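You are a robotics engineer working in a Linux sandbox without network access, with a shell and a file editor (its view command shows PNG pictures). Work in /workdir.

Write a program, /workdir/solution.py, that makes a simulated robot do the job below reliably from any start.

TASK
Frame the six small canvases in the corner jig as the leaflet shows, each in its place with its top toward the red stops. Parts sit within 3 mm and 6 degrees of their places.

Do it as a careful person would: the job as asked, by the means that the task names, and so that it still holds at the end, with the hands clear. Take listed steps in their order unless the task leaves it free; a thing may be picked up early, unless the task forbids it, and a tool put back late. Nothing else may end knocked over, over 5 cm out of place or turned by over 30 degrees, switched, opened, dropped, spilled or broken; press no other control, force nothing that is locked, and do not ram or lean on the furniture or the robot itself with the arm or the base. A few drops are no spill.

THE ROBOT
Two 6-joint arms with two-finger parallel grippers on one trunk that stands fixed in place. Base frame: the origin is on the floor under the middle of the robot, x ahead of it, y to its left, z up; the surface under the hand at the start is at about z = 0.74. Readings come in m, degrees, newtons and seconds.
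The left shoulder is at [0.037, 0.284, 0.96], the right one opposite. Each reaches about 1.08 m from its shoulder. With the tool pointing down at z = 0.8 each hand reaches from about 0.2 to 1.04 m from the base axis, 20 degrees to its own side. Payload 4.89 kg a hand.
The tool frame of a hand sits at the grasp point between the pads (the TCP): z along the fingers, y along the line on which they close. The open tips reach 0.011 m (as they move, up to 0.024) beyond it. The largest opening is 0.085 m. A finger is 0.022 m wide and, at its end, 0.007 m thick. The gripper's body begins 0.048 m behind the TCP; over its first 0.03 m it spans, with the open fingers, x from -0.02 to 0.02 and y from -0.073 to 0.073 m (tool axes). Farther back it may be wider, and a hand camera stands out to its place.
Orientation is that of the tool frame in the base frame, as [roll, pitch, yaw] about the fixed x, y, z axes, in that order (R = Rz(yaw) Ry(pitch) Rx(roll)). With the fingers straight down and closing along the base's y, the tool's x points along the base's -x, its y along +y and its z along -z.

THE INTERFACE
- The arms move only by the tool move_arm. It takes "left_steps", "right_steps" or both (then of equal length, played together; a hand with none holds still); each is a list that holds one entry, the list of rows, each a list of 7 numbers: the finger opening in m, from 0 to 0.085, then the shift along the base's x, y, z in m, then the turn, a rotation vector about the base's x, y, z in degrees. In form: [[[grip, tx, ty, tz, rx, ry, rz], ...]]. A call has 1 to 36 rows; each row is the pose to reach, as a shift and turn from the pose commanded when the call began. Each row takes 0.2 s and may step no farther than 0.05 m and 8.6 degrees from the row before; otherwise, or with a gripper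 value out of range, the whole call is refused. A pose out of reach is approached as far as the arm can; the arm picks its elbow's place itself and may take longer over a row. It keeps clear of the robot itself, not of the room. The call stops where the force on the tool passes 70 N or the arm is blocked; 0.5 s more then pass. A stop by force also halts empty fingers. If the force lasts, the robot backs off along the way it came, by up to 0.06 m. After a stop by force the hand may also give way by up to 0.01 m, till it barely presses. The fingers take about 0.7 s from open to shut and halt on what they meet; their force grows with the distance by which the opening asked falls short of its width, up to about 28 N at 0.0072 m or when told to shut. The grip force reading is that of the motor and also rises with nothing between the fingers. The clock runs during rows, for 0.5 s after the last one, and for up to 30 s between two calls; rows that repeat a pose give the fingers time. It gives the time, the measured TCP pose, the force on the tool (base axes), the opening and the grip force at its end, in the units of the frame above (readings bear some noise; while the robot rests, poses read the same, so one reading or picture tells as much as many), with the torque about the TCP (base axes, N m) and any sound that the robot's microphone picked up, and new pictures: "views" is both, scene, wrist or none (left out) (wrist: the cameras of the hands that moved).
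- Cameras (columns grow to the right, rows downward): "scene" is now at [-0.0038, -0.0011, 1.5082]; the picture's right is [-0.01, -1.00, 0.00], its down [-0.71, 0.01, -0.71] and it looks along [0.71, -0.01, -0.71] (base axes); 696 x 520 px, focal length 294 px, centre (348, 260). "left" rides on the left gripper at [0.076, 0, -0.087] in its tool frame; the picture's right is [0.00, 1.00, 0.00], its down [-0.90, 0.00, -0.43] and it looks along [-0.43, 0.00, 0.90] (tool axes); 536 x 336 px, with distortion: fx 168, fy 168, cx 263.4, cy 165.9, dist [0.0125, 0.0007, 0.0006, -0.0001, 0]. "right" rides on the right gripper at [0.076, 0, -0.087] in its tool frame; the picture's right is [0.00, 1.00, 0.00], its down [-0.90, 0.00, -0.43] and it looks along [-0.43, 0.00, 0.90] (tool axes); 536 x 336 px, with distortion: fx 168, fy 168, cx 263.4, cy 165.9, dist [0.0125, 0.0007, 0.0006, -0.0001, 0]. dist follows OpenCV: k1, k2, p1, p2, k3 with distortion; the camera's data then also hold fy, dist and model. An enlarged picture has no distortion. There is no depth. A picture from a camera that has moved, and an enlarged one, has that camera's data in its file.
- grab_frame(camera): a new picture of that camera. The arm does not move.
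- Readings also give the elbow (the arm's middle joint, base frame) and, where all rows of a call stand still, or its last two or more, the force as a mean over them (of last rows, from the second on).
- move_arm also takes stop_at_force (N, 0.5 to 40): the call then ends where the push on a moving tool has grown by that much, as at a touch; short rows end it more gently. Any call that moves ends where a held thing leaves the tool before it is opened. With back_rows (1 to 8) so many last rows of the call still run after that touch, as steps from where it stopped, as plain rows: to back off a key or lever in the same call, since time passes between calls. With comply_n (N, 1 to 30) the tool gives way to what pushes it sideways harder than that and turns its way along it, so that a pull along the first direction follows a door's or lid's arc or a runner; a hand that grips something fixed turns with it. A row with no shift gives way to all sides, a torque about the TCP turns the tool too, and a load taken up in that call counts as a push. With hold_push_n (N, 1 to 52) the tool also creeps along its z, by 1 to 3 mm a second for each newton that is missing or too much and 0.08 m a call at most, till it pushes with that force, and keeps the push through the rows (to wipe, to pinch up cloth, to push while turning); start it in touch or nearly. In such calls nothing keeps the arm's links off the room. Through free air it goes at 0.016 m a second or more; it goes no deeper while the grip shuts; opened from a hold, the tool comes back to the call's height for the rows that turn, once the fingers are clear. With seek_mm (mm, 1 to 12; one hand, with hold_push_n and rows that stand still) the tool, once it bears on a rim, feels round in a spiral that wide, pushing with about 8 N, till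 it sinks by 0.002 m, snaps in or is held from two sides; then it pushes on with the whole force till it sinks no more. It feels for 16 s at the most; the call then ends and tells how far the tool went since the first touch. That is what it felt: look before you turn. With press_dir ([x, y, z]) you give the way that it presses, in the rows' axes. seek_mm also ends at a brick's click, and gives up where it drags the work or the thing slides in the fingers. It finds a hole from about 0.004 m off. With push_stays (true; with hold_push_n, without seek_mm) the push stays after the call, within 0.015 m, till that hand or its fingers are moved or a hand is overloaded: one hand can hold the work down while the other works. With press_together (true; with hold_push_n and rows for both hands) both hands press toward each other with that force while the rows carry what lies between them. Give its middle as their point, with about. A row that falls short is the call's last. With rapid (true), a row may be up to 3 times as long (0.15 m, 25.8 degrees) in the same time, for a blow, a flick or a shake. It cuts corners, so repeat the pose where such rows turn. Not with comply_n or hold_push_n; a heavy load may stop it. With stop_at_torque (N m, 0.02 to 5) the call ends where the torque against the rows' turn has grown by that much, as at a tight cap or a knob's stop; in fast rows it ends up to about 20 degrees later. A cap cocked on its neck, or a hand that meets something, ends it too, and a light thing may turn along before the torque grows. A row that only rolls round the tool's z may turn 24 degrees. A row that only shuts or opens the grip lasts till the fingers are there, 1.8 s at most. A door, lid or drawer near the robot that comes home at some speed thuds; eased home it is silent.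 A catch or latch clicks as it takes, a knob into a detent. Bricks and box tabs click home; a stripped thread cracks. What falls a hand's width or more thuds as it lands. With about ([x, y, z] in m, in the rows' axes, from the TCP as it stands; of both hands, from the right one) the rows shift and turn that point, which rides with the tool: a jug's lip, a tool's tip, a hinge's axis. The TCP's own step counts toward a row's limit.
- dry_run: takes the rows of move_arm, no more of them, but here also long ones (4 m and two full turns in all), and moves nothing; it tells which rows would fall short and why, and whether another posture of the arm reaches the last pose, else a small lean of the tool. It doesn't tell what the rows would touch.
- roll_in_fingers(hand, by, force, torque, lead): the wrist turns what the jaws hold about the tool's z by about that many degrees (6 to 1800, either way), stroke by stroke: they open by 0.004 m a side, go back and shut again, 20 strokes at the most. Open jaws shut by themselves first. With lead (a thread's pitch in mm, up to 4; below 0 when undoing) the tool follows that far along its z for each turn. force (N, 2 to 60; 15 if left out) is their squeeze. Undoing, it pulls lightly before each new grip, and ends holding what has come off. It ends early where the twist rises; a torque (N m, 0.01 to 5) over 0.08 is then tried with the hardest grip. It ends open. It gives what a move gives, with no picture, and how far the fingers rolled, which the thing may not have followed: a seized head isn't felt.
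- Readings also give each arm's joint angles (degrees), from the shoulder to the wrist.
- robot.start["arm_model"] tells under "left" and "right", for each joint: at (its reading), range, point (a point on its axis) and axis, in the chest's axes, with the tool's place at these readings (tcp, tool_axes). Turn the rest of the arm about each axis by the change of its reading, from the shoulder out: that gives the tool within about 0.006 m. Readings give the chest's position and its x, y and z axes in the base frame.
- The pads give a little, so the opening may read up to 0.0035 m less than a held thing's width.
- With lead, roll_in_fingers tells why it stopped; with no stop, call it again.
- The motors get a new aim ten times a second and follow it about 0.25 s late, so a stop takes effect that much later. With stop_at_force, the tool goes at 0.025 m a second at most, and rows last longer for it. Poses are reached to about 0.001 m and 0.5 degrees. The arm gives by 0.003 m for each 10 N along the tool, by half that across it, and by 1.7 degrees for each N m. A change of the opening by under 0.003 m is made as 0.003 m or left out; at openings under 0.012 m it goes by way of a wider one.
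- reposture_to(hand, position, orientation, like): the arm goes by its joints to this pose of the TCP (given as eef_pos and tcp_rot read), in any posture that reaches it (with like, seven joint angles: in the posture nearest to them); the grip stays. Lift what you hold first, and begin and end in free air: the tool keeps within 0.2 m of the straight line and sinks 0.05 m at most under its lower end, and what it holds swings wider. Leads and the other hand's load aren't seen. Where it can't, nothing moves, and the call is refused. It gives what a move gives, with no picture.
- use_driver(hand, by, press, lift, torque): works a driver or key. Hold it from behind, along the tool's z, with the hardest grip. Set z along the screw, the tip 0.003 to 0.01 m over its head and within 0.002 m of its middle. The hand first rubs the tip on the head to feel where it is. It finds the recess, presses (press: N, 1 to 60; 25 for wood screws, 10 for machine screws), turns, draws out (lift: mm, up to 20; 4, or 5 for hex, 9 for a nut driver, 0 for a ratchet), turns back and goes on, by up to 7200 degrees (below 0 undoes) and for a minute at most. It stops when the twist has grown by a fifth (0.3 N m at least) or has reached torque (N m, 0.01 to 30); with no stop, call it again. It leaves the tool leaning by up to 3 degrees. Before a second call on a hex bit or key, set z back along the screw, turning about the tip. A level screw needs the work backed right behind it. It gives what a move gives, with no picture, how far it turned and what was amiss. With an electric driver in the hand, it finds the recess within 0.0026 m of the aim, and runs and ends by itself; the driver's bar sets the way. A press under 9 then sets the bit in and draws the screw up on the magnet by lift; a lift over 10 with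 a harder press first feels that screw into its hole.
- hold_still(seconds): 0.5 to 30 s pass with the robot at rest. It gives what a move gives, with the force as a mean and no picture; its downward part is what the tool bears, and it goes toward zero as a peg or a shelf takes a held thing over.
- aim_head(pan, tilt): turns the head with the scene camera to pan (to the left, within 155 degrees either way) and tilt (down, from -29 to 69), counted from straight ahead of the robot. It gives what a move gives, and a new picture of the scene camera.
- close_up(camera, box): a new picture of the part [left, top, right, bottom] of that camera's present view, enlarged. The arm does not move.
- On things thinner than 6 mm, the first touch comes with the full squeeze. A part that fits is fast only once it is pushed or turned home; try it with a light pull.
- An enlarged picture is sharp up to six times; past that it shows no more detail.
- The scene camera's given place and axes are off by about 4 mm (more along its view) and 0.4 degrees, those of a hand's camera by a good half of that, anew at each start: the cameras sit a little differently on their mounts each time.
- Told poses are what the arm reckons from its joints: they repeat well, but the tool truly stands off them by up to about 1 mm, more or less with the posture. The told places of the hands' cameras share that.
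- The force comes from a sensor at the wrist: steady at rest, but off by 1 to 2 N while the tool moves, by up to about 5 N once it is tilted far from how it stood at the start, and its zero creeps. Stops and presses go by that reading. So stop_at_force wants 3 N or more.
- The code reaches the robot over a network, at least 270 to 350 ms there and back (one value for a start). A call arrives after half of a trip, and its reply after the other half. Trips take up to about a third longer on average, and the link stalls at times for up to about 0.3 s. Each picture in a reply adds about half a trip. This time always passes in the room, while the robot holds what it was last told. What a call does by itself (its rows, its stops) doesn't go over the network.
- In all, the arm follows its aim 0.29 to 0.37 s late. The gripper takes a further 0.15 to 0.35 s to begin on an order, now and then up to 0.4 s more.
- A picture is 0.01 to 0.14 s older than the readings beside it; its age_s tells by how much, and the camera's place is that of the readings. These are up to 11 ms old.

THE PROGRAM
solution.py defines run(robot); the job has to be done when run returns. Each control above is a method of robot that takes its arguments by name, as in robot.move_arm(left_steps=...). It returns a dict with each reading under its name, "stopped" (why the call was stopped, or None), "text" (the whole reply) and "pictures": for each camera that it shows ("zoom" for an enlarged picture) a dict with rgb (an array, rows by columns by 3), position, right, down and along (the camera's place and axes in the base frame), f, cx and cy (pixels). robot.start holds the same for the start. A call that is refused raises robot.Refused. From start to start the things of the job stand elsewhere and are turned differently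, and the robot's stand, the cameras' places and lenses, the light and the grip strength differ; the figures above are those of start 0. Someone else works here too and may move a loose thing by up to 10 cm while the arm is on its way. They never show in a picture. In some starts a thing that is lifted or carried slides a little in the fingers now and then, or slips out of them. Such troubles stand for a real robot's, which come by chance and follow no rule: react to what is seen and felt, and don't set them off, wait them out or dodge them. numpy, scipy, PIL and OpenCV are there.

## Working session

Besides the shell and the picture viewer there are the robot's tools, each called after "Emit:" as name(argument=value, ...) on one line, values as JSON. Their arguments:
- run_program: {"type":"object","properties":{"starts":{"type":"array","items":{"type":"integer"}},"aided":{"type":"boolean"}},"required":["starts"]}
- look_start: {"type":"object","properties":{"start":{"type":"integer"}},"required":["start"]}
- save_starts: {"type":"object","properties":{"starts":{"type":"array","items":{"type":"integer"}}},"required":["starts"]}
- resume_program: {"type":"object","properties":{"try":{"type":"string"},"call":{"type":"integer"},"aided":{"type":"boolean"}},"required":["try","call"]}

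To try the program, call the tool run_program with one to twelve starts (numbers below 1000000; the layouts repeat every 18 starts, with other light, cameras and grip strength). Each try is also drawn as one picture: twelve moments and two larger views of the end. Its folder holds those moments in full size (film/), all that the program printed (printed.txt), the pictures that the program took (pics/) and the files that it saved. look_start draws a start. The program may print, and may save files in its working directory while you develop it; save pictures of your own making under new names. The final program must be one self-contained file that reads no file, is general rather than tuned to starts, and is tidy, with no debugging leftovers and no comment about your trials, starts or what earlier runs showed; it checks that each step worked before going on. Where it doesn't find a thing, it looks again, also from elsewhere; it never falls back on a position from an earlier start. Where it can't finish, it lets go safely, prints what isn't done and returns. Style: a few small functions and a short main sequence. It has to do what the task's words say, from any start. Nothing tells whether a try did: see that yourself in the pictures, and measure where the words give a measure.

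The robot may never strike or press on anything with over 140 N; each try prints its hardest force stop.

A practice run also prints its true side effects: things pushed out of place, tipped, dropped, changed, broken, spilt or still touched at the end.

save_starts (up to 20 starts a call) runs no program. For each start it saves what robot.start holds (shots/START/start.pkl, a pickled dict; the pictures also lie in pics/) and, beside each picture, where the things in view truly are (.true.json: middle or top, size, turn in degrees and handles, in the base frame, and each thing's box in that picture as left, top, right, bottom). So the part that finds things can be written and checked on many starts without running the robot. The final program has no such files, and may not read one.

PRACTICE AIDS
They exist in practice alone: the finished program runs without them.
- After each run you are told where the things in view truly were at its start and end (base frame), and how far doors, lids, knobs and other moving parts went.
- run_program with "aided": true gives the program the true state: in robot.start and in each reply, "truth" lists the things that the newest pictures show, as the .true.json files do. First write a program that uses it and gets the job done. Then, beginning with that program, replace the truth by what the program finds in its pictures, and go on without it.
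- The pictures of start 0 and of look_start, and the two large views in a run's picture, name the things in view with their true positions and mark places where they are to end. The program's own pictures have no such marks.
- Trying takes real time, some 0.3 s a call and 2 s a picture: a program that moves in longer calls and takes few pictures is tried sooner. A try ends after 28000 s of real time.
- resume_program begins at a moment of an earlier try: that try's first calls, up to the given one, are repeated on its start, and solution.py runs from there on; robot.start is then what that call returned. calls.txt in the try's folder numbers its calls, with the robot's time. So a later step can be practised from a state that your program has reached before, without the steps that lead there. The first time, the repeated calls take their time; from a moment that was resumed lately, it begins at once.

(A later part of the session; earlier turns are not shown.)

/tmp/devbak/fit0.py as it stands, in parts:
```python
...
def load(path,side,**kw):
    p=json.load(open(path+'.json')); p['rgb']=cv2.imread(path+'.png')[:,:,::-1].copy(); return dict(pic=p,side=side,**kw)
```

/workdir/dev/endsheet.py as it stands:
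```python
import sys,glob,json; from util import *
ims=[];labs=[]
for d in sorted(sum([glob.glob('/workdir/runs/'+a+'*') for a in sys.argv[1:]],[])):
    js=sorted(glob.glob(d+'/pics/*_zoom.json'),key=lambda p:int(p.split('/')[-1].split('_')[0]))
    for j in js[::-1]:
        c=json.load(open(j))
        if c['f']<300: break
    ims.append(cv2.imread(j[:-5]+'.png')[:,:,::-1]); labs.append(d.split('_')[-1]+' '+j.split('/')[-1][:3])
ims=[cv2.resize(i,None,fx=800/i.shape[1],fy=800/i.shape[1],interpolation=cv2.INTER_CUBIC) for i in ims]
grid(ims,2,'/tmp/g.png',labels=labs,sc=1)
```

Emit:
run_program(starts=[106,107,108,109,110,111,112,113,114,115,116,117])

```text
start 106: the program ran to its end; ended at 988 s after 533 calls; force stops 0; side effects: none; picture: runs/045_start106/film.png
truly, at the start (base frame, m): long frame bar middle [0.597, -0.043, 0.752], turned -85.0 degrees; short frame bar middle [0.705, 0.139, 0.752], turned -4.0 degrees; long frame bar middle [0.715, -0.305, 0.752], turned -3.0 degrees; short frame bar middle [0.715, -0.371, 0.752], turned 0.0 degrees; bow tie key middle [0.603, -0.243, 0.747], turned 73.0 degrees; bow tie key middle [0.806, -0.554, 0.747], turned 48.0 degrees; bow tie key middle [0.682, 0.329, 0.747], turned -66.0 degrees; bow tie key middle [0.597, 0.289, 0.747], turned 157.0 degrees; mounting batten middle [0.722, 0.436, 0.748], turned -153.0 degrees; mounting batten middle [0.693, -0.452, 0.748], turned 2.0 degrees; dandelion canvas middle [0.982, -0.511, 0.751], turned 30.0 degrees; zebra canvas middle [0.946, -0.339, 0.748], turned -102.0 degrees; ladybird canvas middle [0.788, 0.274, 0.751], turned 73.0 degrees; leopard canvas middle [1.073, 0.365, 0.748], turned 60.0 degrees; ginkgo canvas middle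 [0.881, -0.434, 0.748], turned -79.0 degrees; knot canvas middle [0.913, 0.269, 0.75], turned -7.0 degrees
truly, at the end (base frame, m): long frame bar middle [0.686, -0.105, 0.761], turned -90.0 degrees; short frame bar middle [0.765, -0.01, 0.761], turned 180.0 degrees; long frame bar middle [0.844, -0.105, 0.761], turned 90.0 degrees; short frame bar middle [0.765, -0.2, 0.761], turned 0.0 degrees; bow tie key middle [0.694, -0.192, 0.756], turned 136.0 degrees; bow tie key middle [0.836, -0.192, 0.756], turned 45.0 degrees; bow tie key middle [0.694, -0.018, 0.756], turned -136.0 degrees; bow tie key middle [0.836, -0.018, 0.756], turned 135.0 degrees; mounting batten middle [0.724, -0.105, 0.765], turned 90.0 degrees; mounting batten middle [0.807, -0.104, 0.765], turned 90.0 degrees; dandelion canvas middle [0.808, -0.038, 0.776], turned -90.0 degrees; zebra canvas middle [0.807, -0.104, 0.773], turned -90.0 degrees; ladybird canvas middle [0.808, -0.17, 0.776], turned -90.0 degrees; leopard canvas middle [0.724, -0.039, 0.773], turned -90.0 degrees; ginkgo canvas middle [0.723, -0.105, 0.773], turned -90.0 degrees; knot canvas middle [0.724, -0.17, 0.775], turned -90.0 degrees
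Setback: the right arm did not arrive: stopped in row 1 (right hand): the held thing left the tool; the commanded pose is now the measured one
All six canvases are framed.

start 107: the program ran to its end; ended at 1026 s after 545 calls; force stops 0; side effects: none; picture: runs/045_start107/film.png
truly, at the start (base frame, m): long frame bar middle [0.591, 0.079, 0.752], turned 9.0 degrees; short frame bar middle [0.543, 0.178, 0.752], turned 8.0 degrees; long frame bar middle [0.625, -0.291, 0.752], turned 173.0 degrees; short frame bar middle [0.594, -0.367, 0.752], turned 0.0 degrees; bow tie key middle [0.452, -0.491, 0.747], turned 170.0 degrees; bow tie key middle [0.705, -0.536, 0.747], turned -42.0 degrees; bow tie key middle [0.679, 0.278, 0.747], turned 48.0 degrees; bow tie key middle [0.654, 0.328, 0.747], turned -71.0 degrees; mounting batten middle [0.472, 0.376, 0.748], turned 86.0 degrees; mounting batten middle [0.612, -0.445, 0.748], turned 5.0 degrees; dandelion canvas middle [0.802, -0.498, 0.751], turned -70.0 degrees; zebra canvas middle [0.827, -0.392, 0.748], turned -42.0 degrees; ladybird canvas middle [0.758, 0.303, 0.751], turned -54.0 degrees; leopard canvas middle [0.619, 0.422, 0.748], turned 133.0 degrees; ginkgo canvas middle [0.53, -0.54, 0.748], turned -66.0 degrees; knot canvas middle [0.81, 0.197, 0.75], turned 92.0 degrees
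truly, at the end (base frame, m): long frame bar middle [0.536, -0.105, 0.761], turned -90.0 degrees; short frame bar middle [0.615, -0.01, 0.761], turned 180.0 degrees; long frame bar middle [0.694, -0.105, 0.761], turned 90.0 degrees; short frame bar middle [0.615, -0.2, 0.761], turned 0.0 degrees; bow tie key middle [0.544, -0.192, 0.756], turned -44.0 degrees; bow tie key middle [0.544, -0.018, 0.756], turned 44.0 degrees; bow tie key middle [0.686, -0.018, 0.756], turned -46.0 degrees; mounting batten middle [0.573, -0.105, 0.765], turned 90.0 degrees; mounting batten middle [0.657, -0.104, 0.765], turned 90.0 degrees; dandelion canvas middle [0.657, -0.038, 0.776], turned -90.0 degrees; zebra canvas middle [0.656, -0.104, 0.773], turned -90.0 degrees; ladybird canvas middle [0.656, -0.17, 0.776], turned -90.0 degrees; leopard canvas middle [0.573, -0.039, 0.773], turned -90.0 degrees; ginkgo canvas middle [0.572, -0.105, 0.773], turned -90.0 degrees; knot canvas middle [0.572, -0.171, 0.775], turned -90.0 degrees
Setback: the left arm did not arrive: stopped in row 5 (left hand): the held thing left the tool; the commanded pose is now the measured one
Setback: the short bar is not where it was seen
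Setback: the left arm did not arrive: stopped in row 14 (left hand): the held thing left the tool; the commanded pose is now the measured one
All six canvases are framed.

start 108: the program ran to its end; ended at 1125 s after 569 calls; force stops 0; side effects: none; picture: runs/045_start108/film.png
truly, at the start (base frame, m): long frame bar middle [0.71, 0.083, 0.752], turned 7.0 degrees; short frame bar middle [0.673, 0.181, 0.752], turned 174.0 degrees; long frame bar middle [0.689, -0.301, 0.752], turned 0.0 degrees; short frame bar middle [0.681, -0.373, 0.752], turned 176.0 degrees; bow tie key middle [0.615, -0.209, 0.747], turned 29.0 degrees; bow tie key middle [0.993, -0.44, 0.747], turned -18.0 degrees; bow tie key middle [0.823, 0.147, 0.747], turned -176.0 degrees; bow tie key middle [0.88, 0.119, 0.747], turned -103.0 degrees; mounting batten middle [0.696, 0.382, 0.748], turned 143.0 degrees; mounting batten middle [0.717, -0.462, 0.748], turned 11.0 degrees; dandelion canvas middle [0.946, -0.51, 0.751], turned -99.0 degrees; zebra canvas middle [0.881, -0.336, 0.748], turned -103.0 degrees; ladybird canvas middle [0.976, 0.234, 0.751], turned -10.0 degrees; leopard canvas middle [0.939, 0.361, 0.748], turned 149.0 degrees; ginkgo canvas middle [0.895, -0.432, 0.748], turned -87.0 degrees; knot canvas middle [0.867, 0.262, 0.75], turned 72.0 degrees
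truly, at the end (base frame, m): long frame bar middle [0.686, -0.105, 0.761], turned -90.0 degrees; short frame bar middle [0.765, -0.2, 0.761], turned 0.0 degrees; long frame bar middle [0.844, -0.105, 0.761], turned 90.0 degrees; short frame bar middle [0.765, -0.01, 0.761], turned 180.0 degrees; bow tie key middle [0.836, -0.192, 0.756], turned 45.0 degrees; bow tie key middle [0.694, -0.192, 0.756], turned -45.0 degrees; bow tie key middle [0.836, -0.018, 0.756], turned 135.0 degrees; bow tie key middle [0.694, -0.018, 0.756], turned -135.0 degrees; mounting batten middle [0.723, -0.104, 0.765], turned 90.0 degrees; mounting batten middle [0.806, -0.105, 0.765], turned 90.0 degrees; dandelion canvas middle [0.807, -0.039, 0.776], turned -90.0 degrees; zebra canvas middle [0.806, -0.105, 0.773], turned -90.0 degrees; ladybird canvas middle [0.807, -0.171, 0.776], turned -90.0 degrees; leopard canvas middle [0.723, -0.038, 0.773], turned -90.0 degrees; ginkgo canvas middle [0.723, -0.104, 0.773], turned -90.0 degrees; knot canvas middle [0.723, -0.17, 0.775], turned -90.0 degrees
Setback: the left arm did not arrive: stopped in row 14 (left hand): the held thing left the tool; the commanded pose is now the measured one
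Setback: the left arm did not arrive: stopped in row 23 (left hand): the held thing left the tool; the commanded pose is now the measured one
All six canvases are framed.

start 109: the program ran to its end; ended at 901 s after 486 calls; force stops 0; side effects: none; picture: runs/045_start109/film.png
truly, at the start (base frame, m): long frame bar middle [0.555, -0.007, 0.752], turned 0.0 degrees; short frame bar middle [0.571, 0.062, 0.752], turned 4.0 degrees; long frame bar middle [0.565, -0.398, 0.752], turned 0.0 degrees; short frame bar middle [0.549, -0.481, 0.752], turned 2.0 degrees; bow tie key middle [0.459, -0.352, 0.747], turned -156.0 degrees; bow tie key middle [0.707, -0.536, 0.747], turned 43.0 degrees; bow tie key middle [0.447, 0.231, 0.747], turned -123.0 degrees; bow tie key middle [0.522, 0.134, 0.747], turned -49.0 degrees; mounting batten middle [0.722, 0.22, 0.748], turned 70.0 degrees; mounting batten middle [0.548, -0.56, 0.748], turned -4.0 degrees; dandelion canvas middle [0.657, -0.636, 0.751], turned 92.0 degrees; zebra canvas middle [0.448, -0.282, 0.748], turned 47.0 degrees; ladybird canvas middle [0.714, -0.006, 0.751], turned 0.0 degrees; leopard canvas middle [0.514, 0.315, 0.748], turned -174.0 degrees; ginkgo canvas middle [0.866, -0.591, 0.748], turned -131.0 degrees; knot canvas middle [0.845, 0.089, 0.75], turned 4.0 degrees
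truly, at the end (base frame, m): long frame bar middle [0.536, -0.205, 0.761], turned -90.0 degrees; short frame bar middle [0.614, -0.11, 0.761], turned -180.0 degrees; long frame bar middle [0.694, -0.205, 0.761], turned 90.0 degrees; short frame bar middle [0.615, -0.3, 0.761], turned 0.0 degrees; bow tie key middle [0.544, -0.118, 0.756], turned -135.0 degrees; bow tie key middle [0.544, -0.292, 0.756], turned 135.0 degrees; bow tie key middle [0.686, -0.118, 0.756], turned -43.0 degrees; mounting batten middle [0.657, -0.204, 0.765], turned 90.0 degrees; mounting batten middle [0.572, -0.205, 0.765], turned 90.0 degrees; dandelion canvas middle [0.657, -0.138, 0.776], turned -90.0 degrees; zebra canvas middle [0.657, -0.204, 0.773], turned 90.0 degrees; ladybird canvas middle [0.657, -0.27, 0.776], turned -90.0 degrees; leopard canvas middle [0.571, -0.139, 0.773], turned -90.0 degrees; ginkgo canvas middle [0.572, -0.205, 0.773], turned -90.0 degrees; knot canvas middle [0.573, -0.271, 0.775], turned -90.0 degrees
Setback: the bow tie key is not where it was seen
All six canvases are framed.

start 110: the program ran to its end; ended at 1137 s after 589 calls; force stops 0; side effects: none; picture: runs/045_start110/film.png
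truly, at the start (base frame, m): long frame bar middle [0.562, -0.066, 0.752], turned 89.0 degrees; short frame bar middle [0.67, 0.168, 0.752], turned -72.0 degrees; long frame bar middle [0.657, -0.303, 0.752], turned -4.0 degrees; short frame bar middle [0.665, -0.371, 0.752], turned 0.0 degrees; bow tie key middle [0.886, -0.52, 0.747], turned -138.0 degrees; bow tie key middle [0.748, -0.559, 0.747], turned 51.0 degrees; bow tie key middle [0.662, 0.372, 0.747], turned -26.0 degrees; bow tie key middle [0.706, 0.333, 0.747], turned 108.0 degrees; mounting batten middle [0.876, 0.399, 0.748], turned 11.0 degrees; mounting batten middle [0.664, -0.472, 0.748], turned 6.0 degrees; dandelion canvas middle [0.983, -0.507, 0.751], turned -133.0 degrees; zebra canvas middle [0.853, -0.415, 0.748], turned -144.0 degrees; ladybird canvas middle [0.953, 0.256, 0.751], turned -88.0 degrees; leopard canvas middle [0.795, 0.219, 0.748], turned 29.0 degrees; ginkgo canvas middle [0.982, -0.389, 0.748], turned -14.0 degrees; knot canvas middle [0.793, 0.119, 0.75], turned -112.0 degrees
truly, at the end (base frame, m): long frame bar middle [0.794, -0.105, 0.761], turned 90.0 degrees; short frame bar middle [0.714, -0.01, 0.761], turned 180.0 degrees; long frame bar middle [0.636, -0.105, 0.761], turned -90.0 degrees; short frame bar middle [0.715, -0.2, 0.761], turned 0.0 degrees; bow tie key middle [0.786, -0.192, 0.756], turned -136.0 degrees; bow tie key middle [0.644, -0.192, 0.756], turned 135.0 degrees; bow tie key middle [0.786, -0.018, 0.757], turned -43.0 degrees; bow tie key middle [0.644, -0.018, 0.756], turned 45.0 degrees; mounting batten middle [0.756, -0.106, 0.765], turned -90.0 degrees; mounting batten middle [0.672, -0.105, 0.765], turned 90.0 degrees; dandelion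 canvas middle [0.756, -0.04, 0.776], turned -90.0 degrees; zebra canvas middle [0.756, -0.106, 0.773], turned -90.0 degrees; ladybird canvas middle [0.757, -0.172, 0.776], turned -90.0 degrees; leopard canvas middle [0.671, -0.039, 0.773], turned -90.0 degrees; ginkgo canvas middle [0.672, -0.105, 0.773], turned -90.0 degrees; knot canvas middle [0.672, -0.171, 0.775], turned -90.0 degrees
Setback: the right arm did not arrive: stopped in row 1 (right hand): the held thing left the tool; the commanded pose is now the measured one
Setback: the right arm did not arrive: stopped in row 10 (right hand): the held thing left the tool; the commanded pose is now the measured one
Setback: the right arm did not arrive: stopped in row 6 (right hand): the held thing left the tool; the commanded pose is now the measured one
All six canvases are framed.

start 111: the program ran to its end; ended at 1033 s after 533 calls; force stops 0; side effects: none; picture: runs/045_start111/film.png
truly, at the start (base frame, m): long frame bar middle [0.73, 0.084, 0.752], turned 5.0 degrees; short frame bar middle [0.699, 0.162, 0.752], turned 4.0 degrees; long frame bar middle [0.716, -0.275, 0.752], turned 6.0 degrees; short frame bar middle [0.674, -0.375, 0.752], turned -3.0 degrees; bow tie key middle [0.863, -0.306, 0.747], turned -116.0 degrees; bow tie key middle [0.995, 0.187, 0.747], turned -13.0 degrees; bow tie key middle [0.597, 0.234, 0.747], turned 22.0 degrees; mounting batten middle [0.695, 0.325, 0.748], turned 83.0 degrees; mounting batten middle [0.701, -0.461, 0.748], turned 2.0 degrees; dandelion canvas middle [0.739, -0.54, 0.751], turned -98.0 degrees; zebra canvas middle [0.888, -0.388, 0.748], turned 3.0 degrees; ladybird canvas middle [1.038, 0.264, 0.751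], turned -145.0 degrees; leopard canvas middle [0.898, 0.21, 0.748], turned 27.0 degrees; ginkgo canvas middle [1.045, -0.442, 0.748], turned 146.0 degrees; knot canvas middle [0.804, 0.377, 0.75], turned 154.0 degrees; teal t-shirt middle [0.722, 0.624, 0.766], its own corners (two of the hem, then the upper outer ends) [[0.74, 0.616, 0.741], [0.706, 0.675, 0.741], [0.684, 0.711, 0.745], [0.788, 0.551, 0.741]], the middle of its top edge [0.722, 0.739, 0.741], 24% lying open
truly, at the end (base frame, m): long frame bar middle [0.686, -0.105, 0.761], turned -90.0 degrees; short frame bar middle [0.764, -0.01, 0.761], turned -180.0 degrees; long frame bar middle [0.844, -0.105, 0.761], turned 90.0 degrees; short frame bar middle [0.764, -0.2, 0.761], turned 0.0 degrees; bow tie key middle [0.836, -0.192, 0.756], turned -136.0 degrees; bow tie key middle [0.694, -0.192, 0.756], turned -45.0 degrees; bow tie key middle [0.836, -0.018, 0.756], turned -44.0 degrees; bow tie key middle [0.693, -0.018, 0.756], turned 46.0 degrees; mounting batten middle [0.722, -0.105, 0.765], turned 90.0 degrees; mounting batten middle [0.806, -0.105, 0.765], turned 90.0 degrees; dandelion canvas middle [0.806, -0.039, 0.776], turned -90.0 degrees; zebra canvas middle [0.806, -0.105, 0.773], turned 90.0 degrees; ladybird canvas middle [0.806, -0.171, 0.776], turned -90.0 degrees; leopard canvas middle [0.721, -0.038, 0.773], turned -90.0 degrees; ginkgo canvas middle [0.721, -0.105, 0.773], turned -90.0 degrees; knot canvas middle [0.722, -0.171, 0.775], turned -90.0 degrees
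Setback: the right arm did not arrive: stopped in row 14 (right hand): the held thing left the tool; the commanded pose is now the measured one
All six canvases are framed.

start 112: the program ran to its end; ended at 853 s after 460 calls; force stops 0; side effects: none; picture: runs/045_start112/film.png
truly, at the start (base frame, m): long frame bar middle [0.572, 0.092, 0.752], turned -2.0 degrees; short frame bar middle [0.55, 0.17, 0.752], turned 0.0 degrees; long frame bar middle [0.559, -0.285, 0.752], turned 170.0 degrees; short frame bar middle [0.541, -0.377, 0.752], turned -2.0 degrees; bow tie key middle [0.492, -0.543, 0.747], turned 5.0 degrees; bow tie key middle [0.726, -0.27, 0.747], turned -25.0 degrees; bow tie key middle [0.763, 0.3, 0.747], turned 104.0 degrees; bow tie key middle [0.436, 0.298, 0.747], turned -82.0 degrees; mounting batten middle [0.599, 0.241, 0.748], turned -2.0 degrees; mounting batten middle [0.565, -0.45, 0.748], turned 0.0 degrees; dandelion canvas middle [0.836, -0.518, 0.751], turned -118.0 degrees; zebra canvas middle [0.727, -0.378, 0.748], turned 100.0 degrees; ladybird canvas middle [0.788, 0.213, 0.751], turned 24.0 degrees; leopard canvas middle [0.54, 0.415, 0.748], turned -144.0 degrees; ginkgo canvas middle [0.733, -0.479, 0.748], turned 114.0 degrees; knot canvas middle [0.674, 0.385, 0.75], turned -104.0 degrees
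truly, at the end (base frame, m): long frame bar middle [0.536, -0.105, 0.761], turned -90.0 degrees; short frame bar middle [0.615, -0.01, 0.761], turned 180.0 degrees; long frame bar middle [0.694, -0.105, 0.761], turned 90.0 degrees; short frame bar middle [0.614, -0.2, 0.761], turned 0.0 degrees; bow tie key middle [0.544, -0.192, 0.756], turned -45.0 degrees; bow tie key middle [0.686, -0.018, 0.756], turned 135.0 degrees; bow tie key middle [0.544, -0.018, 0.756], turned -135.0 degrees; mounting batten middle [0.572, -0.105, 0.765], turned -90.0 degrees; mounting batten middle [0.656, -0.105, 0.765], turned 90.0 degrees; dandelion canvas middle [0.657, -0.039, 0.776], turned -90.0 degrees; zebra canvas middle [0.656, -0.105, 0.773], turned 90.0 degrees; ladybird canvas middle [0.655, -0.171, 0.776], turned -90.0 degrees; leopard canvas middle [0.573, -0.039, 0.773], turned -90.0 degrees; ginkgo canvas middle [0.572, -0.105, 0.773], turned -90.0 degrees; knot canvas middle [0.572, -0.171, 0.775], turned -91.0 degrees
All six canvases are framed.

start 113: the program ran to its end; ended at 945 s after 519 calls; force stops 0; side effects: none; picture: runs/045_start113/film.png
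truly, at the start (base frame, m): long frame bar middle [0.697, 0.039, 0.752], turned 8.0 degrees; short frame bar middle [0.804, 0.159, 0.752], turned 6.0 degrees; long frame bar middle [0.711, -0.353, 0.752], turned -2.0 degrees; short frame bar middle [0.73, -0.417, 0.752], turned 0.0 degrees; bow tie key middle [0.649, -0.592, 0.747], turned -59.0 degrees; bow tie key middle [0.742, -0.578, 0.747], turned -160.0 degrees; bow tie key middle [0.966, 0.124, 0.747], turned 45.0 degrees; bow tie key middle [0.815, 0.228, 0.747], turned -13.0 degrees; mounting batten middle [0.728, 0.376, 0.748], turned 9.0 degrees; mounting batten middle [0.741, -0.517, 0.748], turned 3.0 degrees; dandelion canvas middle [1.028, -0.512, 0.751], turned 179.0 degrees; zebra canvas middle [0.938, -0.415, 0.748], turned -84.0 degrees; ladybird canvas middle [0.638, 0.148, 0.751], turned -123.0 degrees; leopard canvas middle [0.898, 0.293, 0.748], turned -32.0 degrees; ginkgo canvas middle [0.905, -0.537, 0.748], turned -60.0 degrees; knot canvas middle [0.888, 0.068, 0.75], turned -70.0 degrees
truly, at the end (base frame, m): long frame bar middle [0.686, -0.155, 0.761], turned -90.0 degrees; short frame bar middle [0.765, -0.06, 0.761], turned -180.0 degrees; long frame bar middle [0.844, -0.155, 0.761], turned 90.0 degrees; short frame bar middle [0.765, -0.25, 0.761], turned 0.0 degrees; bow tie key middle [0.836, -0.242, 0.756], turned -135.0 degrees; bow tie key middle [0.836, -0.068, 0.756], turned -44.0 degrees; bow tie key middle [0.694, -0.068, 0.756], turned 45.0 degrees; mounting batten middle [0.722, -0.155, 0.765], turned -90.0 degrees; mounting batten middle [0.806, -0.154, 0.765], turned 90.0 degrees; dandelion canvas middle [0.806, -0.088, 0.776], turned -90.0 degrees; zebra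 canvas middle [0.806, -0.154, 0.773], turned -90.0 degrees; ladybird canvas middle [0.807, -0.22, 0.776], turned -90.0 degrees; leopard canvas middle [0.722, -0.089, 0.773], turned -90.0 degrees; ginkgo canvas middle [0.722, -0.155, 0.773], turned -90.0 degrees; knot canvas middle [0.722, -0.221, 0.775], turned -90.0 degrees
All six canvases are framed.

start 114: the program ran to its end; ended at 947 s after 517 calls; force stops 0; side effects: none; picture: runs/045_start114/film.png
truly, at the start (base frame, m): long frame bar middle [0.643, 0.08, 0.752], turned -2.0 degrees; short frame bar middle [0.625, 0.155, 0.752], turned 175.0 degrees; long frame bar middle [0.666, -0.275, 0.752], turned 2.0 degrees; short frame bar middle [0.662, -0.369, 0.752], turned -10.0 degrees; bow tie key middle [0.629, -0.561, 0.747], turned 121.0 degrees; bow tie key middle [0.992, -0.457, 0.747], turned 165.0 degrees; bow tie key middle [0.55, -0.07, 0.747], turned -108.0 degrees; bow tie key middle [0.677, 0.365, 0.747], turned 144.0 degrees; mounting batten middle [0.798, 0.398, 0.748], turned 61.0 degrees; mounting batten middle [0.678, -0.475, 0.748], turned 1.0 degrees; dandelion canvas middle [0.978, -0.389, 0.751], turned 55.0 degrees; zebra canvas middle [0.864, -0.353, 0.748], turned -102.0 degrees; ladybird canvas middle [0.862, 0.214, 0.751], turned -85.0 degrees; leopard canvas middle [0.994, 0.25, 0.748], turned -52.0 degrees; ginkgo canvas middle [0.842, -0.441, 0.748], turned -90.0 degrees; knot canvas middle [0.656, 0.241, 0.75], turned -83.0 degrees
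truly, at the end (base frame, m): long frame bar middle [0.636, -0.104, 0.761], turned -90.0 degrees; short frame bar middle [0.715, -0.01, 0.761], turned 180.0 degrees; long frame bar middle [0.794, -0.105, 0.761], turned 90.0 degrees; short frame bar middle [0.715, -0.2, 0.761], turned 0.0 degrees; bow tie key middle [0.786, -0.192, 0.756], turned -135.0 degrees; bow tie key middle [0.644, -0.018, 0.756], turned -136.0 degrees; bow tie key middle [0.786, -0.018, 0.756], turned 135.0 degrees; mounting batten middle [0.757, -0.105, 0.765], turned 90.0 degrees; mounting batten middle [0.672, -0.105, 0.765], turned 90.0 degrees; dandelion canvas middle [0.757, -0.039, 0.776], turned -90.0 degrees; zebra canvas middle [0.757, -0.105, 0.773], turned -90.0 degrees; ladybird canvas middle [0.757, -0.171, 0.776], turned -90.0 degrees; leopard canvas middle [0.672, -0.039, 0.773], turned -90.0 degrees; ginkgo canvas middle [0.672, -0.105, 0.773], turned -90.0 degrees; knot canvas middle [0.673, -0.171, 0.775], turned -90.0 degrees
All six canvases are framed.

start 115: the program ran to its end; ended at 889 s after 482 calls; force stops 0; side effects: none; picture: runs/045_start115/film.png
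truly, at the start (base frame, m): long frame bar middle [0.591, 0.089, 0.752], turned 1.0 degrees; short frame bar middle [0.569, 0.316, 0.752], turned -153.0 degrees; long frame bar middle [0.627, -0.325, 0.752], turned 1.0 degrees; short frame bar middle [0.624, -0.423, 0.752], turned -1.0 degrees; bow tie key middle [0.647, -0.584, 0.747], turned -86.0 degrees; bow tie key middle [0.812, -0.592, 0.747], turned 34.0 degrees; bow tie key middle [0.693, -0.006, 0.747], turned -6.0 degrees; bow tie key middle [0.751, 0.144, 0.747], turned 27.0 degrees; mounting batten middle [0.586, 0.173, 0.748], turned 10.0 degrees; mounting batten middle [0.625, -0.51, 0.748], turned 8.0 degrees; dandelion canvas middle [0.805, -0.478, 0.751], turned -1.0 degrees; zebra canvas middle [0.784, -0.392, 0.748], turned -89.0 degrees; ladybird canvas middle [0.877, 0.127, 0.751], turned 83.0 degrees; leopard canvas middle [0.81, 0.273, 0.748], turned 138.0 degrees; ginkgo canvas middle [0.958, -0.469, 0.748], turned -145.0 degrees; knot canvas middle [0.863, 0.387, 0.75], turned -89.0 degrees
truly, at the end (base frame, m): long frame bar middle [0.586, -0.155, 0.761], turned -90.0 degrees; short frame bar middle [0.666, -0.06, 0.761], turned -180.0 degrees; long frame bar middle [0.744, -0.155, 0.761], turned 90.0 degrees; short frame bar middle [0.666, -0.25, 0.761], turned 0.0 degrees; bow tie key middle [0.737, -0.242, 0.756], turned 45.0 degrees; bow tie key middle [0.736, -0.068, 0.756], turned -45.0 degrees; bow tie key middle [0.594, -0.068, 0.756], turned 43.0 degrees; mounting batten middle [0.624, -0.155, 0.765], turned -90.0 degrees; mounting batten middle [0.707, -0.154, 0.765], turned 90.0 degrees; dandelion canvas middle [0.707, -0.088, 0.776], turned -90.0 degrees; zebra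 canvas middle [0.707, -0.154, 0.773], turned -90.0 degrees; ladybird canvas middle [0.708, -0.22, 0.776], turned -90.0 degrees; leopard canvas middle [0.623, -0.089, 0.773], turned -90.0 degrees; ginkgo canvas middle [0.623, -0.155, 0.773], turned -90.0 degrees; knot canvas middle [0.624, -0.221, 0.775], turned -90.0 degrees
Setback: the short bar is not where it was seen
All six canvases are framed.

start 116: the program ran to its end; ended at 1161 s after 592 calls; force stops 0; side effects: none; picture: runs/045_start116/film.png
truly, at the start (base frame, m): long frame bar middle [0.656, 0.084, 0.752], turned 3.0 degrees; short frame bar middle [0.626, 0.433, 0.752], turned -13.0 degrees; long frame bar middle [0.712, -0.287, 0.752], turned 10.0 degrees; short frame bar middle [0.665, -0.372, 0.752], turned -3.0 degrees; bow tie key middle [0.546, -0.266, 0.747], turned -13.0 degrees; bow tie key middle [0.876, 0.203, 0.747], turned -144.0 degrees; bow tie key middle [0.601, 0.153, 0.747], turned 79.0 degrees; mounting batten middle [0.636, 0.263, 0.748], turned 8.0 degrees; mounting batten middle [0.677, -0.442, 0.748], turned -1.0 degrees; dandelion canvas middle [0.919, -0.513, 0.751], turned -92.0 degrees; zebra canvas middle [0.922, -0.401, 0.748], turned 174.0 degrees; ladybird canvas middle [0.967, 0.175, 0.751], turned -12.0 degrees; leopard canvas middle [0.838, 0.332, 0.748], turned 91.0 degrees; ginkgo canvas middle [0.686, -0.527, 0.748], turned 136.0 degrees; knot canvas middle [0.751, 0.157, 0.75], turned -94.0 degrees; teal t-shirt middle [0.672, 0.624, 0.766], its own corners (two of the hem, then the upper outer ends) [[0.69, 0.616, 0.741], [0.656, 0.675, 0.741], [0.634, 0.711, 0.745], [0.738, 0.551, 0.741]], the middle of its top edge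 [0.672, 0.739, 0.741], 24% lying open
truly, at the end (base frame, m): long frame bar middle [0.636, -0.105, 0.761], turned -90.0 degrees; short frame bar middle [0.715, -0.01, 0.761], turned -180.0 degrees; long frame bar middle [0.794, -0.105, 0.761], turned 90.0 degrees; short frame bar middle [0.715, -0.2, 0.761], turned 0.0 degrees; bow tie key middle [0.644, -0.192, 0.756], turned -45.0 degrees; bow tie key middle [0.644, -0.018, 0.756], turned -135.0 degrees; bow tie key middle [0.786, -0.018, 0.756], turned 135.0 degrees; mounting batten middle [0.673, -0.106, 0.765], turned -90.0 degrees; mounting batten middle [0.757, -0.105, 0.765], turned 90.0 degrees; dandelion canvas middle [0.757, -0.039, 0.776], turned -90.0 degrees; zebra canvas middle [0.757, -0.105, 0.773], turned -90.0 degrees; ladybird canvas middle [0.757, -0.171, 0.776], turned -90.0 degrees; leopard canvas middle [0.673, -0.04, 0.773], turned -90.0 degrees; ginkgo canvas middle [0.673, -0.106, 0.773], turned -90.0 degrees; knot canvas middle [0.673, -0.172, 0.775], turned -90.0 degrees
Setback: the short bar is not where it was seen
Setback: the short bar does not go in
Setback: the right arm did not arrive: stopped in row 11 (right hand): the held thing left the tool; the commanded pose is now the measured one
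Setback: the bow tie key is not where it was seen
All six canvases are framed.

start 117: the program ran to its end; ended at 1036 s after 556 calls; force stops 0; side effects: none; picture: runs/045_start117/film.png
truly, at the start (base frame, m): long frame bar middle [0.7, 0.09, 0.752], turned -4.0 degrees; short frame bar middle [0.69, 0.161, 0.752], turned -1.0 degrees; long frame bar middle [0.693, -0.304, 0.752], turned 2.0 degrees; short frame bar middle [0.72, -0.379, 0.752], turned -2.0 degrees; bow tie key middle [0.688, -0.522, 0.747], turned 112.0 degrees; bow tie key middle [0.799, -0.546, 0.747], turned 157.0 degrees; bow tie key middle [0.854, 0.345, 0.747], turned -66.0 degrees; bow tie key middle [0.603, 0.361, 0.747], turned 174.0 degrees; mounting batten middle [0.71, 0.245, 0.748], turned -2.0 degrees; mounting batten middle [0.713, -0.463, 0.748], turned -2.0 degrees; dandelion canvas middle [1.046, -0.507, 0.751], turned -89.0 degrees; zebra canvas middle [0.878, -0.502, 0.748], turned -144.0 degrees; ladybird canvas middle [1.012, 0.209, 0.751], turned -86.0 degrees; leopard canvas middle [0.711, 0.353, 0.748], turned -68.0 degrees; ginkgo canvas middle [0.881, -0.318, 0.748], turned 12.0 degrees; knot canvas middle [0.874, 0.083, 0.75], turned -8.0 degrees
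truly, at the end (base frame, m): long frame bar middle [0.686, -0.105, 0.761], turned -90.0 degrees; short frame bar middle [0.765, -0.01, 0.761], turned -180.0 degrees; long frame bar middle [0.844, -0.105, 0.761], turned 90.0 degrees; short frame bar middle [0.765, -0.2, 0.761], turned 0.0 degrees; bow tie key middle [0.836, -0.018, 0.756], turned -45.0 degrees; bow tie key middle [0.694, -0.192, 0.756], turned 135.0 degrees; mounting batten middle [0.723, -0.105, 0.765], turned -90.0 degrees; mounting batten middle [0.807, -0.105, 0.765], turned 90.0 degrees; dandelion canvas middle [0.806, -0.039, 0.776], turned -90.0 degrees; zebra canvas middle [0.807, -0.105, 0.773], turned -90.0 degrees; ladybird canvas middle [0.807, -0.171, 0.776], turned -90.0 degrees; leopard canvas middle [0.722, -0.039, 0.773], turned -90.0 degrees; ginkgo canvas middle [0.723, -0.105, 0.773], turned -90.0 degrees; knot canvas middle [0.723, -0.171, 0.775], turned -90.0 degrees
Setback: the long bar is not where it was seen
Setback: the left arm did not arrive: stopped in row 6 (left hand): the held thing left the tool; the commanded pose is now the measured one
Setback: the left arm did not arrive: stopped in row 7 (left hand): the held thing left the tool; the commanded pose is now the measured one
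All six canvases are framed.
```

```bash
cd /workdir/dev; python3 keysheet.py 045_start106:0.765,-0.105 045_start107:0.615,-0.105 045_start108:0.765,-0.105 045_start109:0.615,-0.205 045_start110:0.715,-0.105 045_start111:0.765,-0.105 045_start112:0.615,-0.105 045_start113:0.765,-0.155 045_start114:0.715,-0.105 045_start115:0.665,-0.155 045_start116:0.715,-0.105 045_start117:0.765,-0.105; cp /tmp/g.png /tmp/k.png; sed -i "s/grid(ims,2,/grid(ims,2 if len(ims)<=6 else 4,/; s/sc=1)/sc=1 if len(ims)<=6 else .5)/" endsheet.py; python3 endsheet.py 045
```

```text
(no output)
```

View /tmp/k.png

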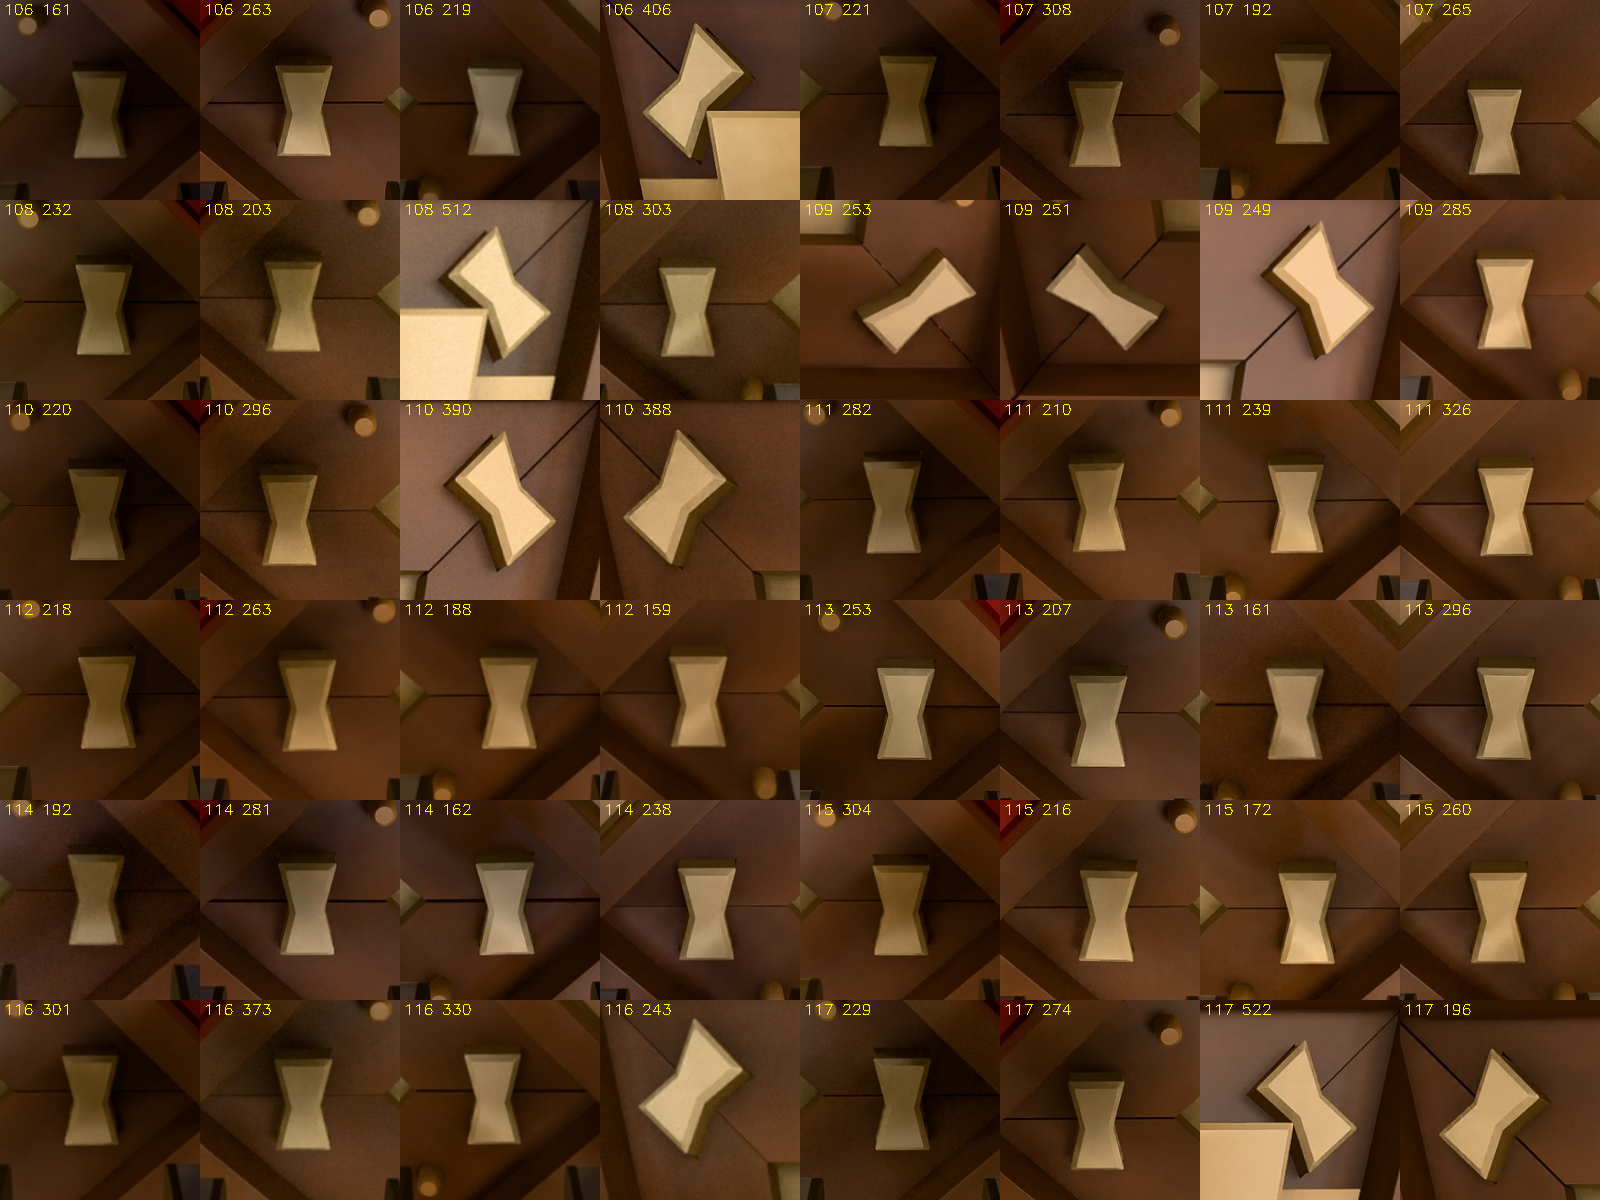

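View /tmp/g.png

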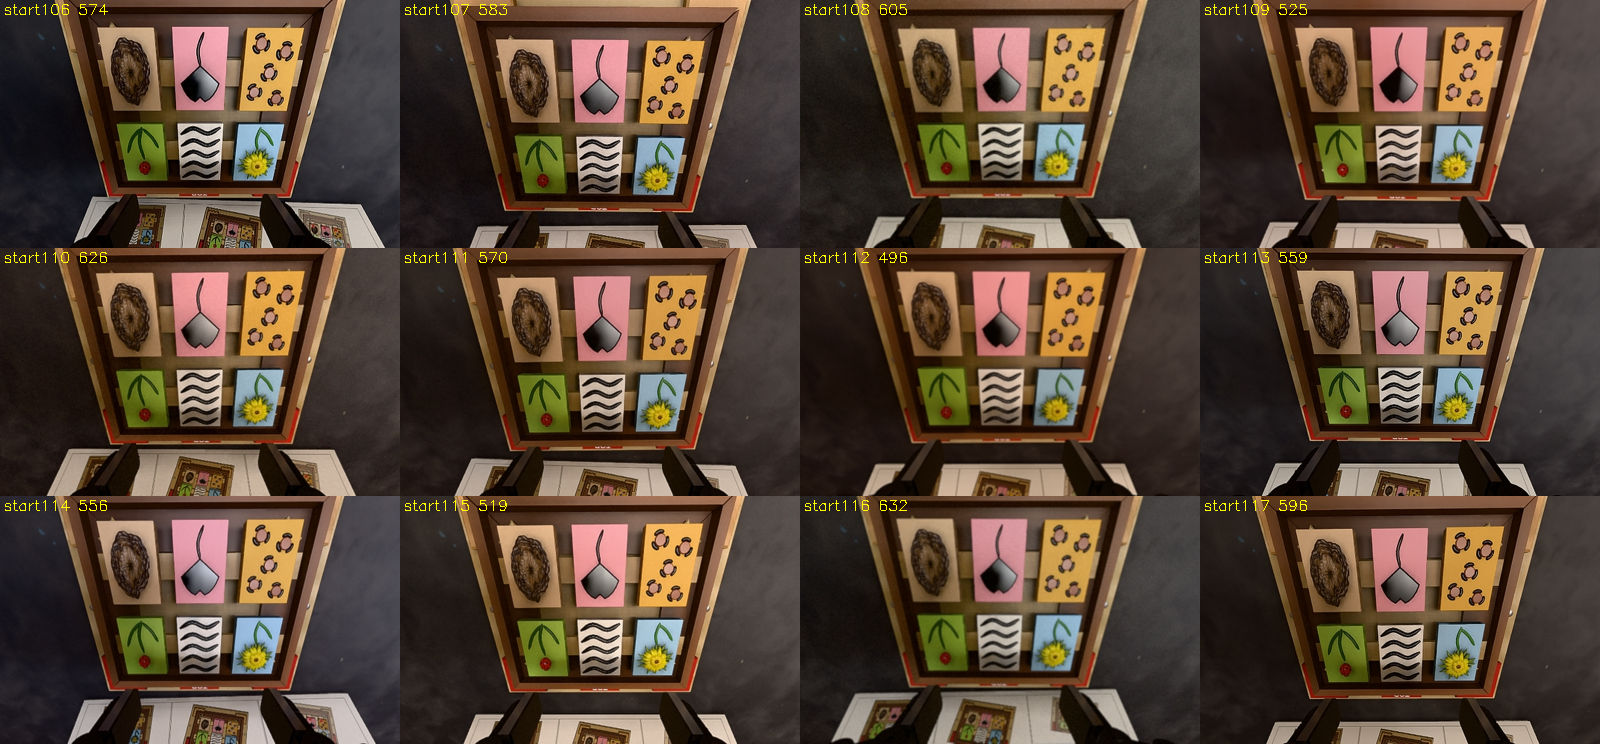

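```bash
cd /workdir/dev
cat t_stray.py; cat x_drop.py; python3 - <<'E'
import glob,pickle,collections
c=collections.Counter()
for f in glob.glob('/workdir/runs/*/views.pkl'):
    try: V=pickle.load(open(f,'rb'))
    except Exception as e: continue
    for v in V:
        if isinstance(v,dict) and 'kind' in v: c[(f.split('/')[3][:3],v['kind'])]+=1
print(sorted(c.items()))
E
```

```text
import time, sys, pickle, glob
exec(''.join(open(f).read() for f in ('p1_shapes.py','p2_vision.py','p3_arm.py','p4_plan.py')))
class R: start=pickle.load(open('/workdir/shots/0/start.pkl','rb'))
K={k.name:k for k in (LONG_BAR,SHORT_BAR,KEY,BATTEN,CANVAS,JIG)}
def parts_score(view,shape,at):
    pts=apply(at,shape.points); seen=view.shows(pts,[(shape,at)]); px,n,_=edge_samples(view,shape,at,at,())
    if len(px)<12: return 0,0
    st,off=edges_across(view,px,n,4); s=(st*np.exp(-.5*(off/.7)**2)).max(1); L=np.abs(shape.tangents[seen,0])>.9
    return s[L].mean(),s[~L].mean()
for d in [x for a in sys.argv[1:] for x in sorted(glob.glob('/workdir/runs/'+a+'*'))]:
    V=pickle.load(open(d+'/views.pkl','rb')); low,high,jig,lf,P,_=pickle.load(open(d+'/bench.pkl','rb'))
    for v in [v for v in V if 'bar' in v['kind']][:16]:
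        b=Bench(R); b.low,b.high,b.jig,b.leaflet=low,high,jig,lf; b.relief=relief_of(b); b.parts=[Part(K[n],a) for n,a in v['solids'] if n!='jig']
        view=View(dict(rgb=v['rgb'],f=v['f'],cx=v['centre'][0]+.5,cy=v['centre'][1]+.5),v['camera']); view.blockers=[(gripper_shape(.085),v['tool'])]
        view.explain([(K[n].shape,a) for n,a in v['solids']]); kind=K[v['kind']]; t0=time.time()
        at,sc=find_stray(view,kind,v['around'],Obstacles(b).could_rest)
        c=apply(at,(kind.shape.corners.min(0)+kind.shape.corners.max(0))/2)
        T=[t for t in v['truth'] if 'centre' in t and kind.name.split()[0] in t['name'] and kind.name.split()[-1] in t['name']]
        e=min([np.linalg.norm(c-t['centre']) for t in T],default=9); a,bb=parts_score(view,kind.shape,at)
        print(d[-11:],v['n'],kind.name[:7],'TRUE' if e<.015 else 'no','%.2f red %.2f'%(sc,credence(view,kind,at,0)/.22),at[:3,3].round(2),'t%.0f'%(time.time()-t0),flush=True)

_play=Arm.play
DBG['drops']=0
def _p(self,poses,**guard):
    who=sys._getframe(2).f_code.co_name; up=sys._getframe(3).f_code.co_name
    if self.load and not guard and who=='travel' and up in('line_up','lower') and sys._getframe(4).f_code.co_name!='withdraw' and 4<len(poses) and random.random()<P_DROP.get(self.load.part.kind.name,.2) and DBG['drops']<8:
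        poses=poses[:36]; k=int(len(poses)*random.random()); DBG['drops']+=1
        rows=[[self.asked if i<k-2 else self.load.opening,*(at-self.tool)[:3,3],*untwist(at@inv(self.tool))[3:]/DEG] for i,at in enumerate(poses[:k+2])]
        self.note(self.robot.move_arm(**{self.side+'_steps':[np.array(rows).tolist()]})); _play(self,[self.tool]*2)
        print('   FORCED at',(inv(DBG['bench'].jig)@self.tool)[:3,3].round(3).tolist()); return 'forced'
    return _play(self,poses,**guard)
Arm.play=_p
P_DROP={'bow tie key':.4,'canvas':.3}
[(('015', 'canvas'), 40), (('020', 'bow tie key'), 19), (('021', 'batten'), 1), (('021', 'long bar'), 1), (('023', 'long bar'), 2), (('024', 'bow tie key'), 20), (('024', 'long bar'), 20), (('025', 'bow tie key'), 1), (('025', 'canvas'), 7), (('025', 'long bar'), 1), (('027', 'batten'), 2), (('027', 'bow tie key'), 125), (('027', 'canvas'), 7), (('027', 'long bar'), 45), (('032', 'long bar'), 32), (('033', 'long bar'), 37), (('034', 'bow tie key'), 15), (('034', 'long bar'), 4), (('035', 'long bar'), 5), (('036', 'canvas'), 39), (('036', 'long bar'), 1), (('038', 'bow tie key'), 15), (('039', 'batten'), 1), (('039', 'bow tie key'), 87), (('039', 'canvas'), 2), (('040', 'bow tie key'), 20), (('040', 'long bar'), 18), (('040', 'short bar'), 2), (('041', 'bow tie key'), 21), (('041', 'long bar'), 15), (('041', 'short bar'), 4), (('042', 'bow tie key'), 40), (('043', 'bow tie key'), 31)]
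```

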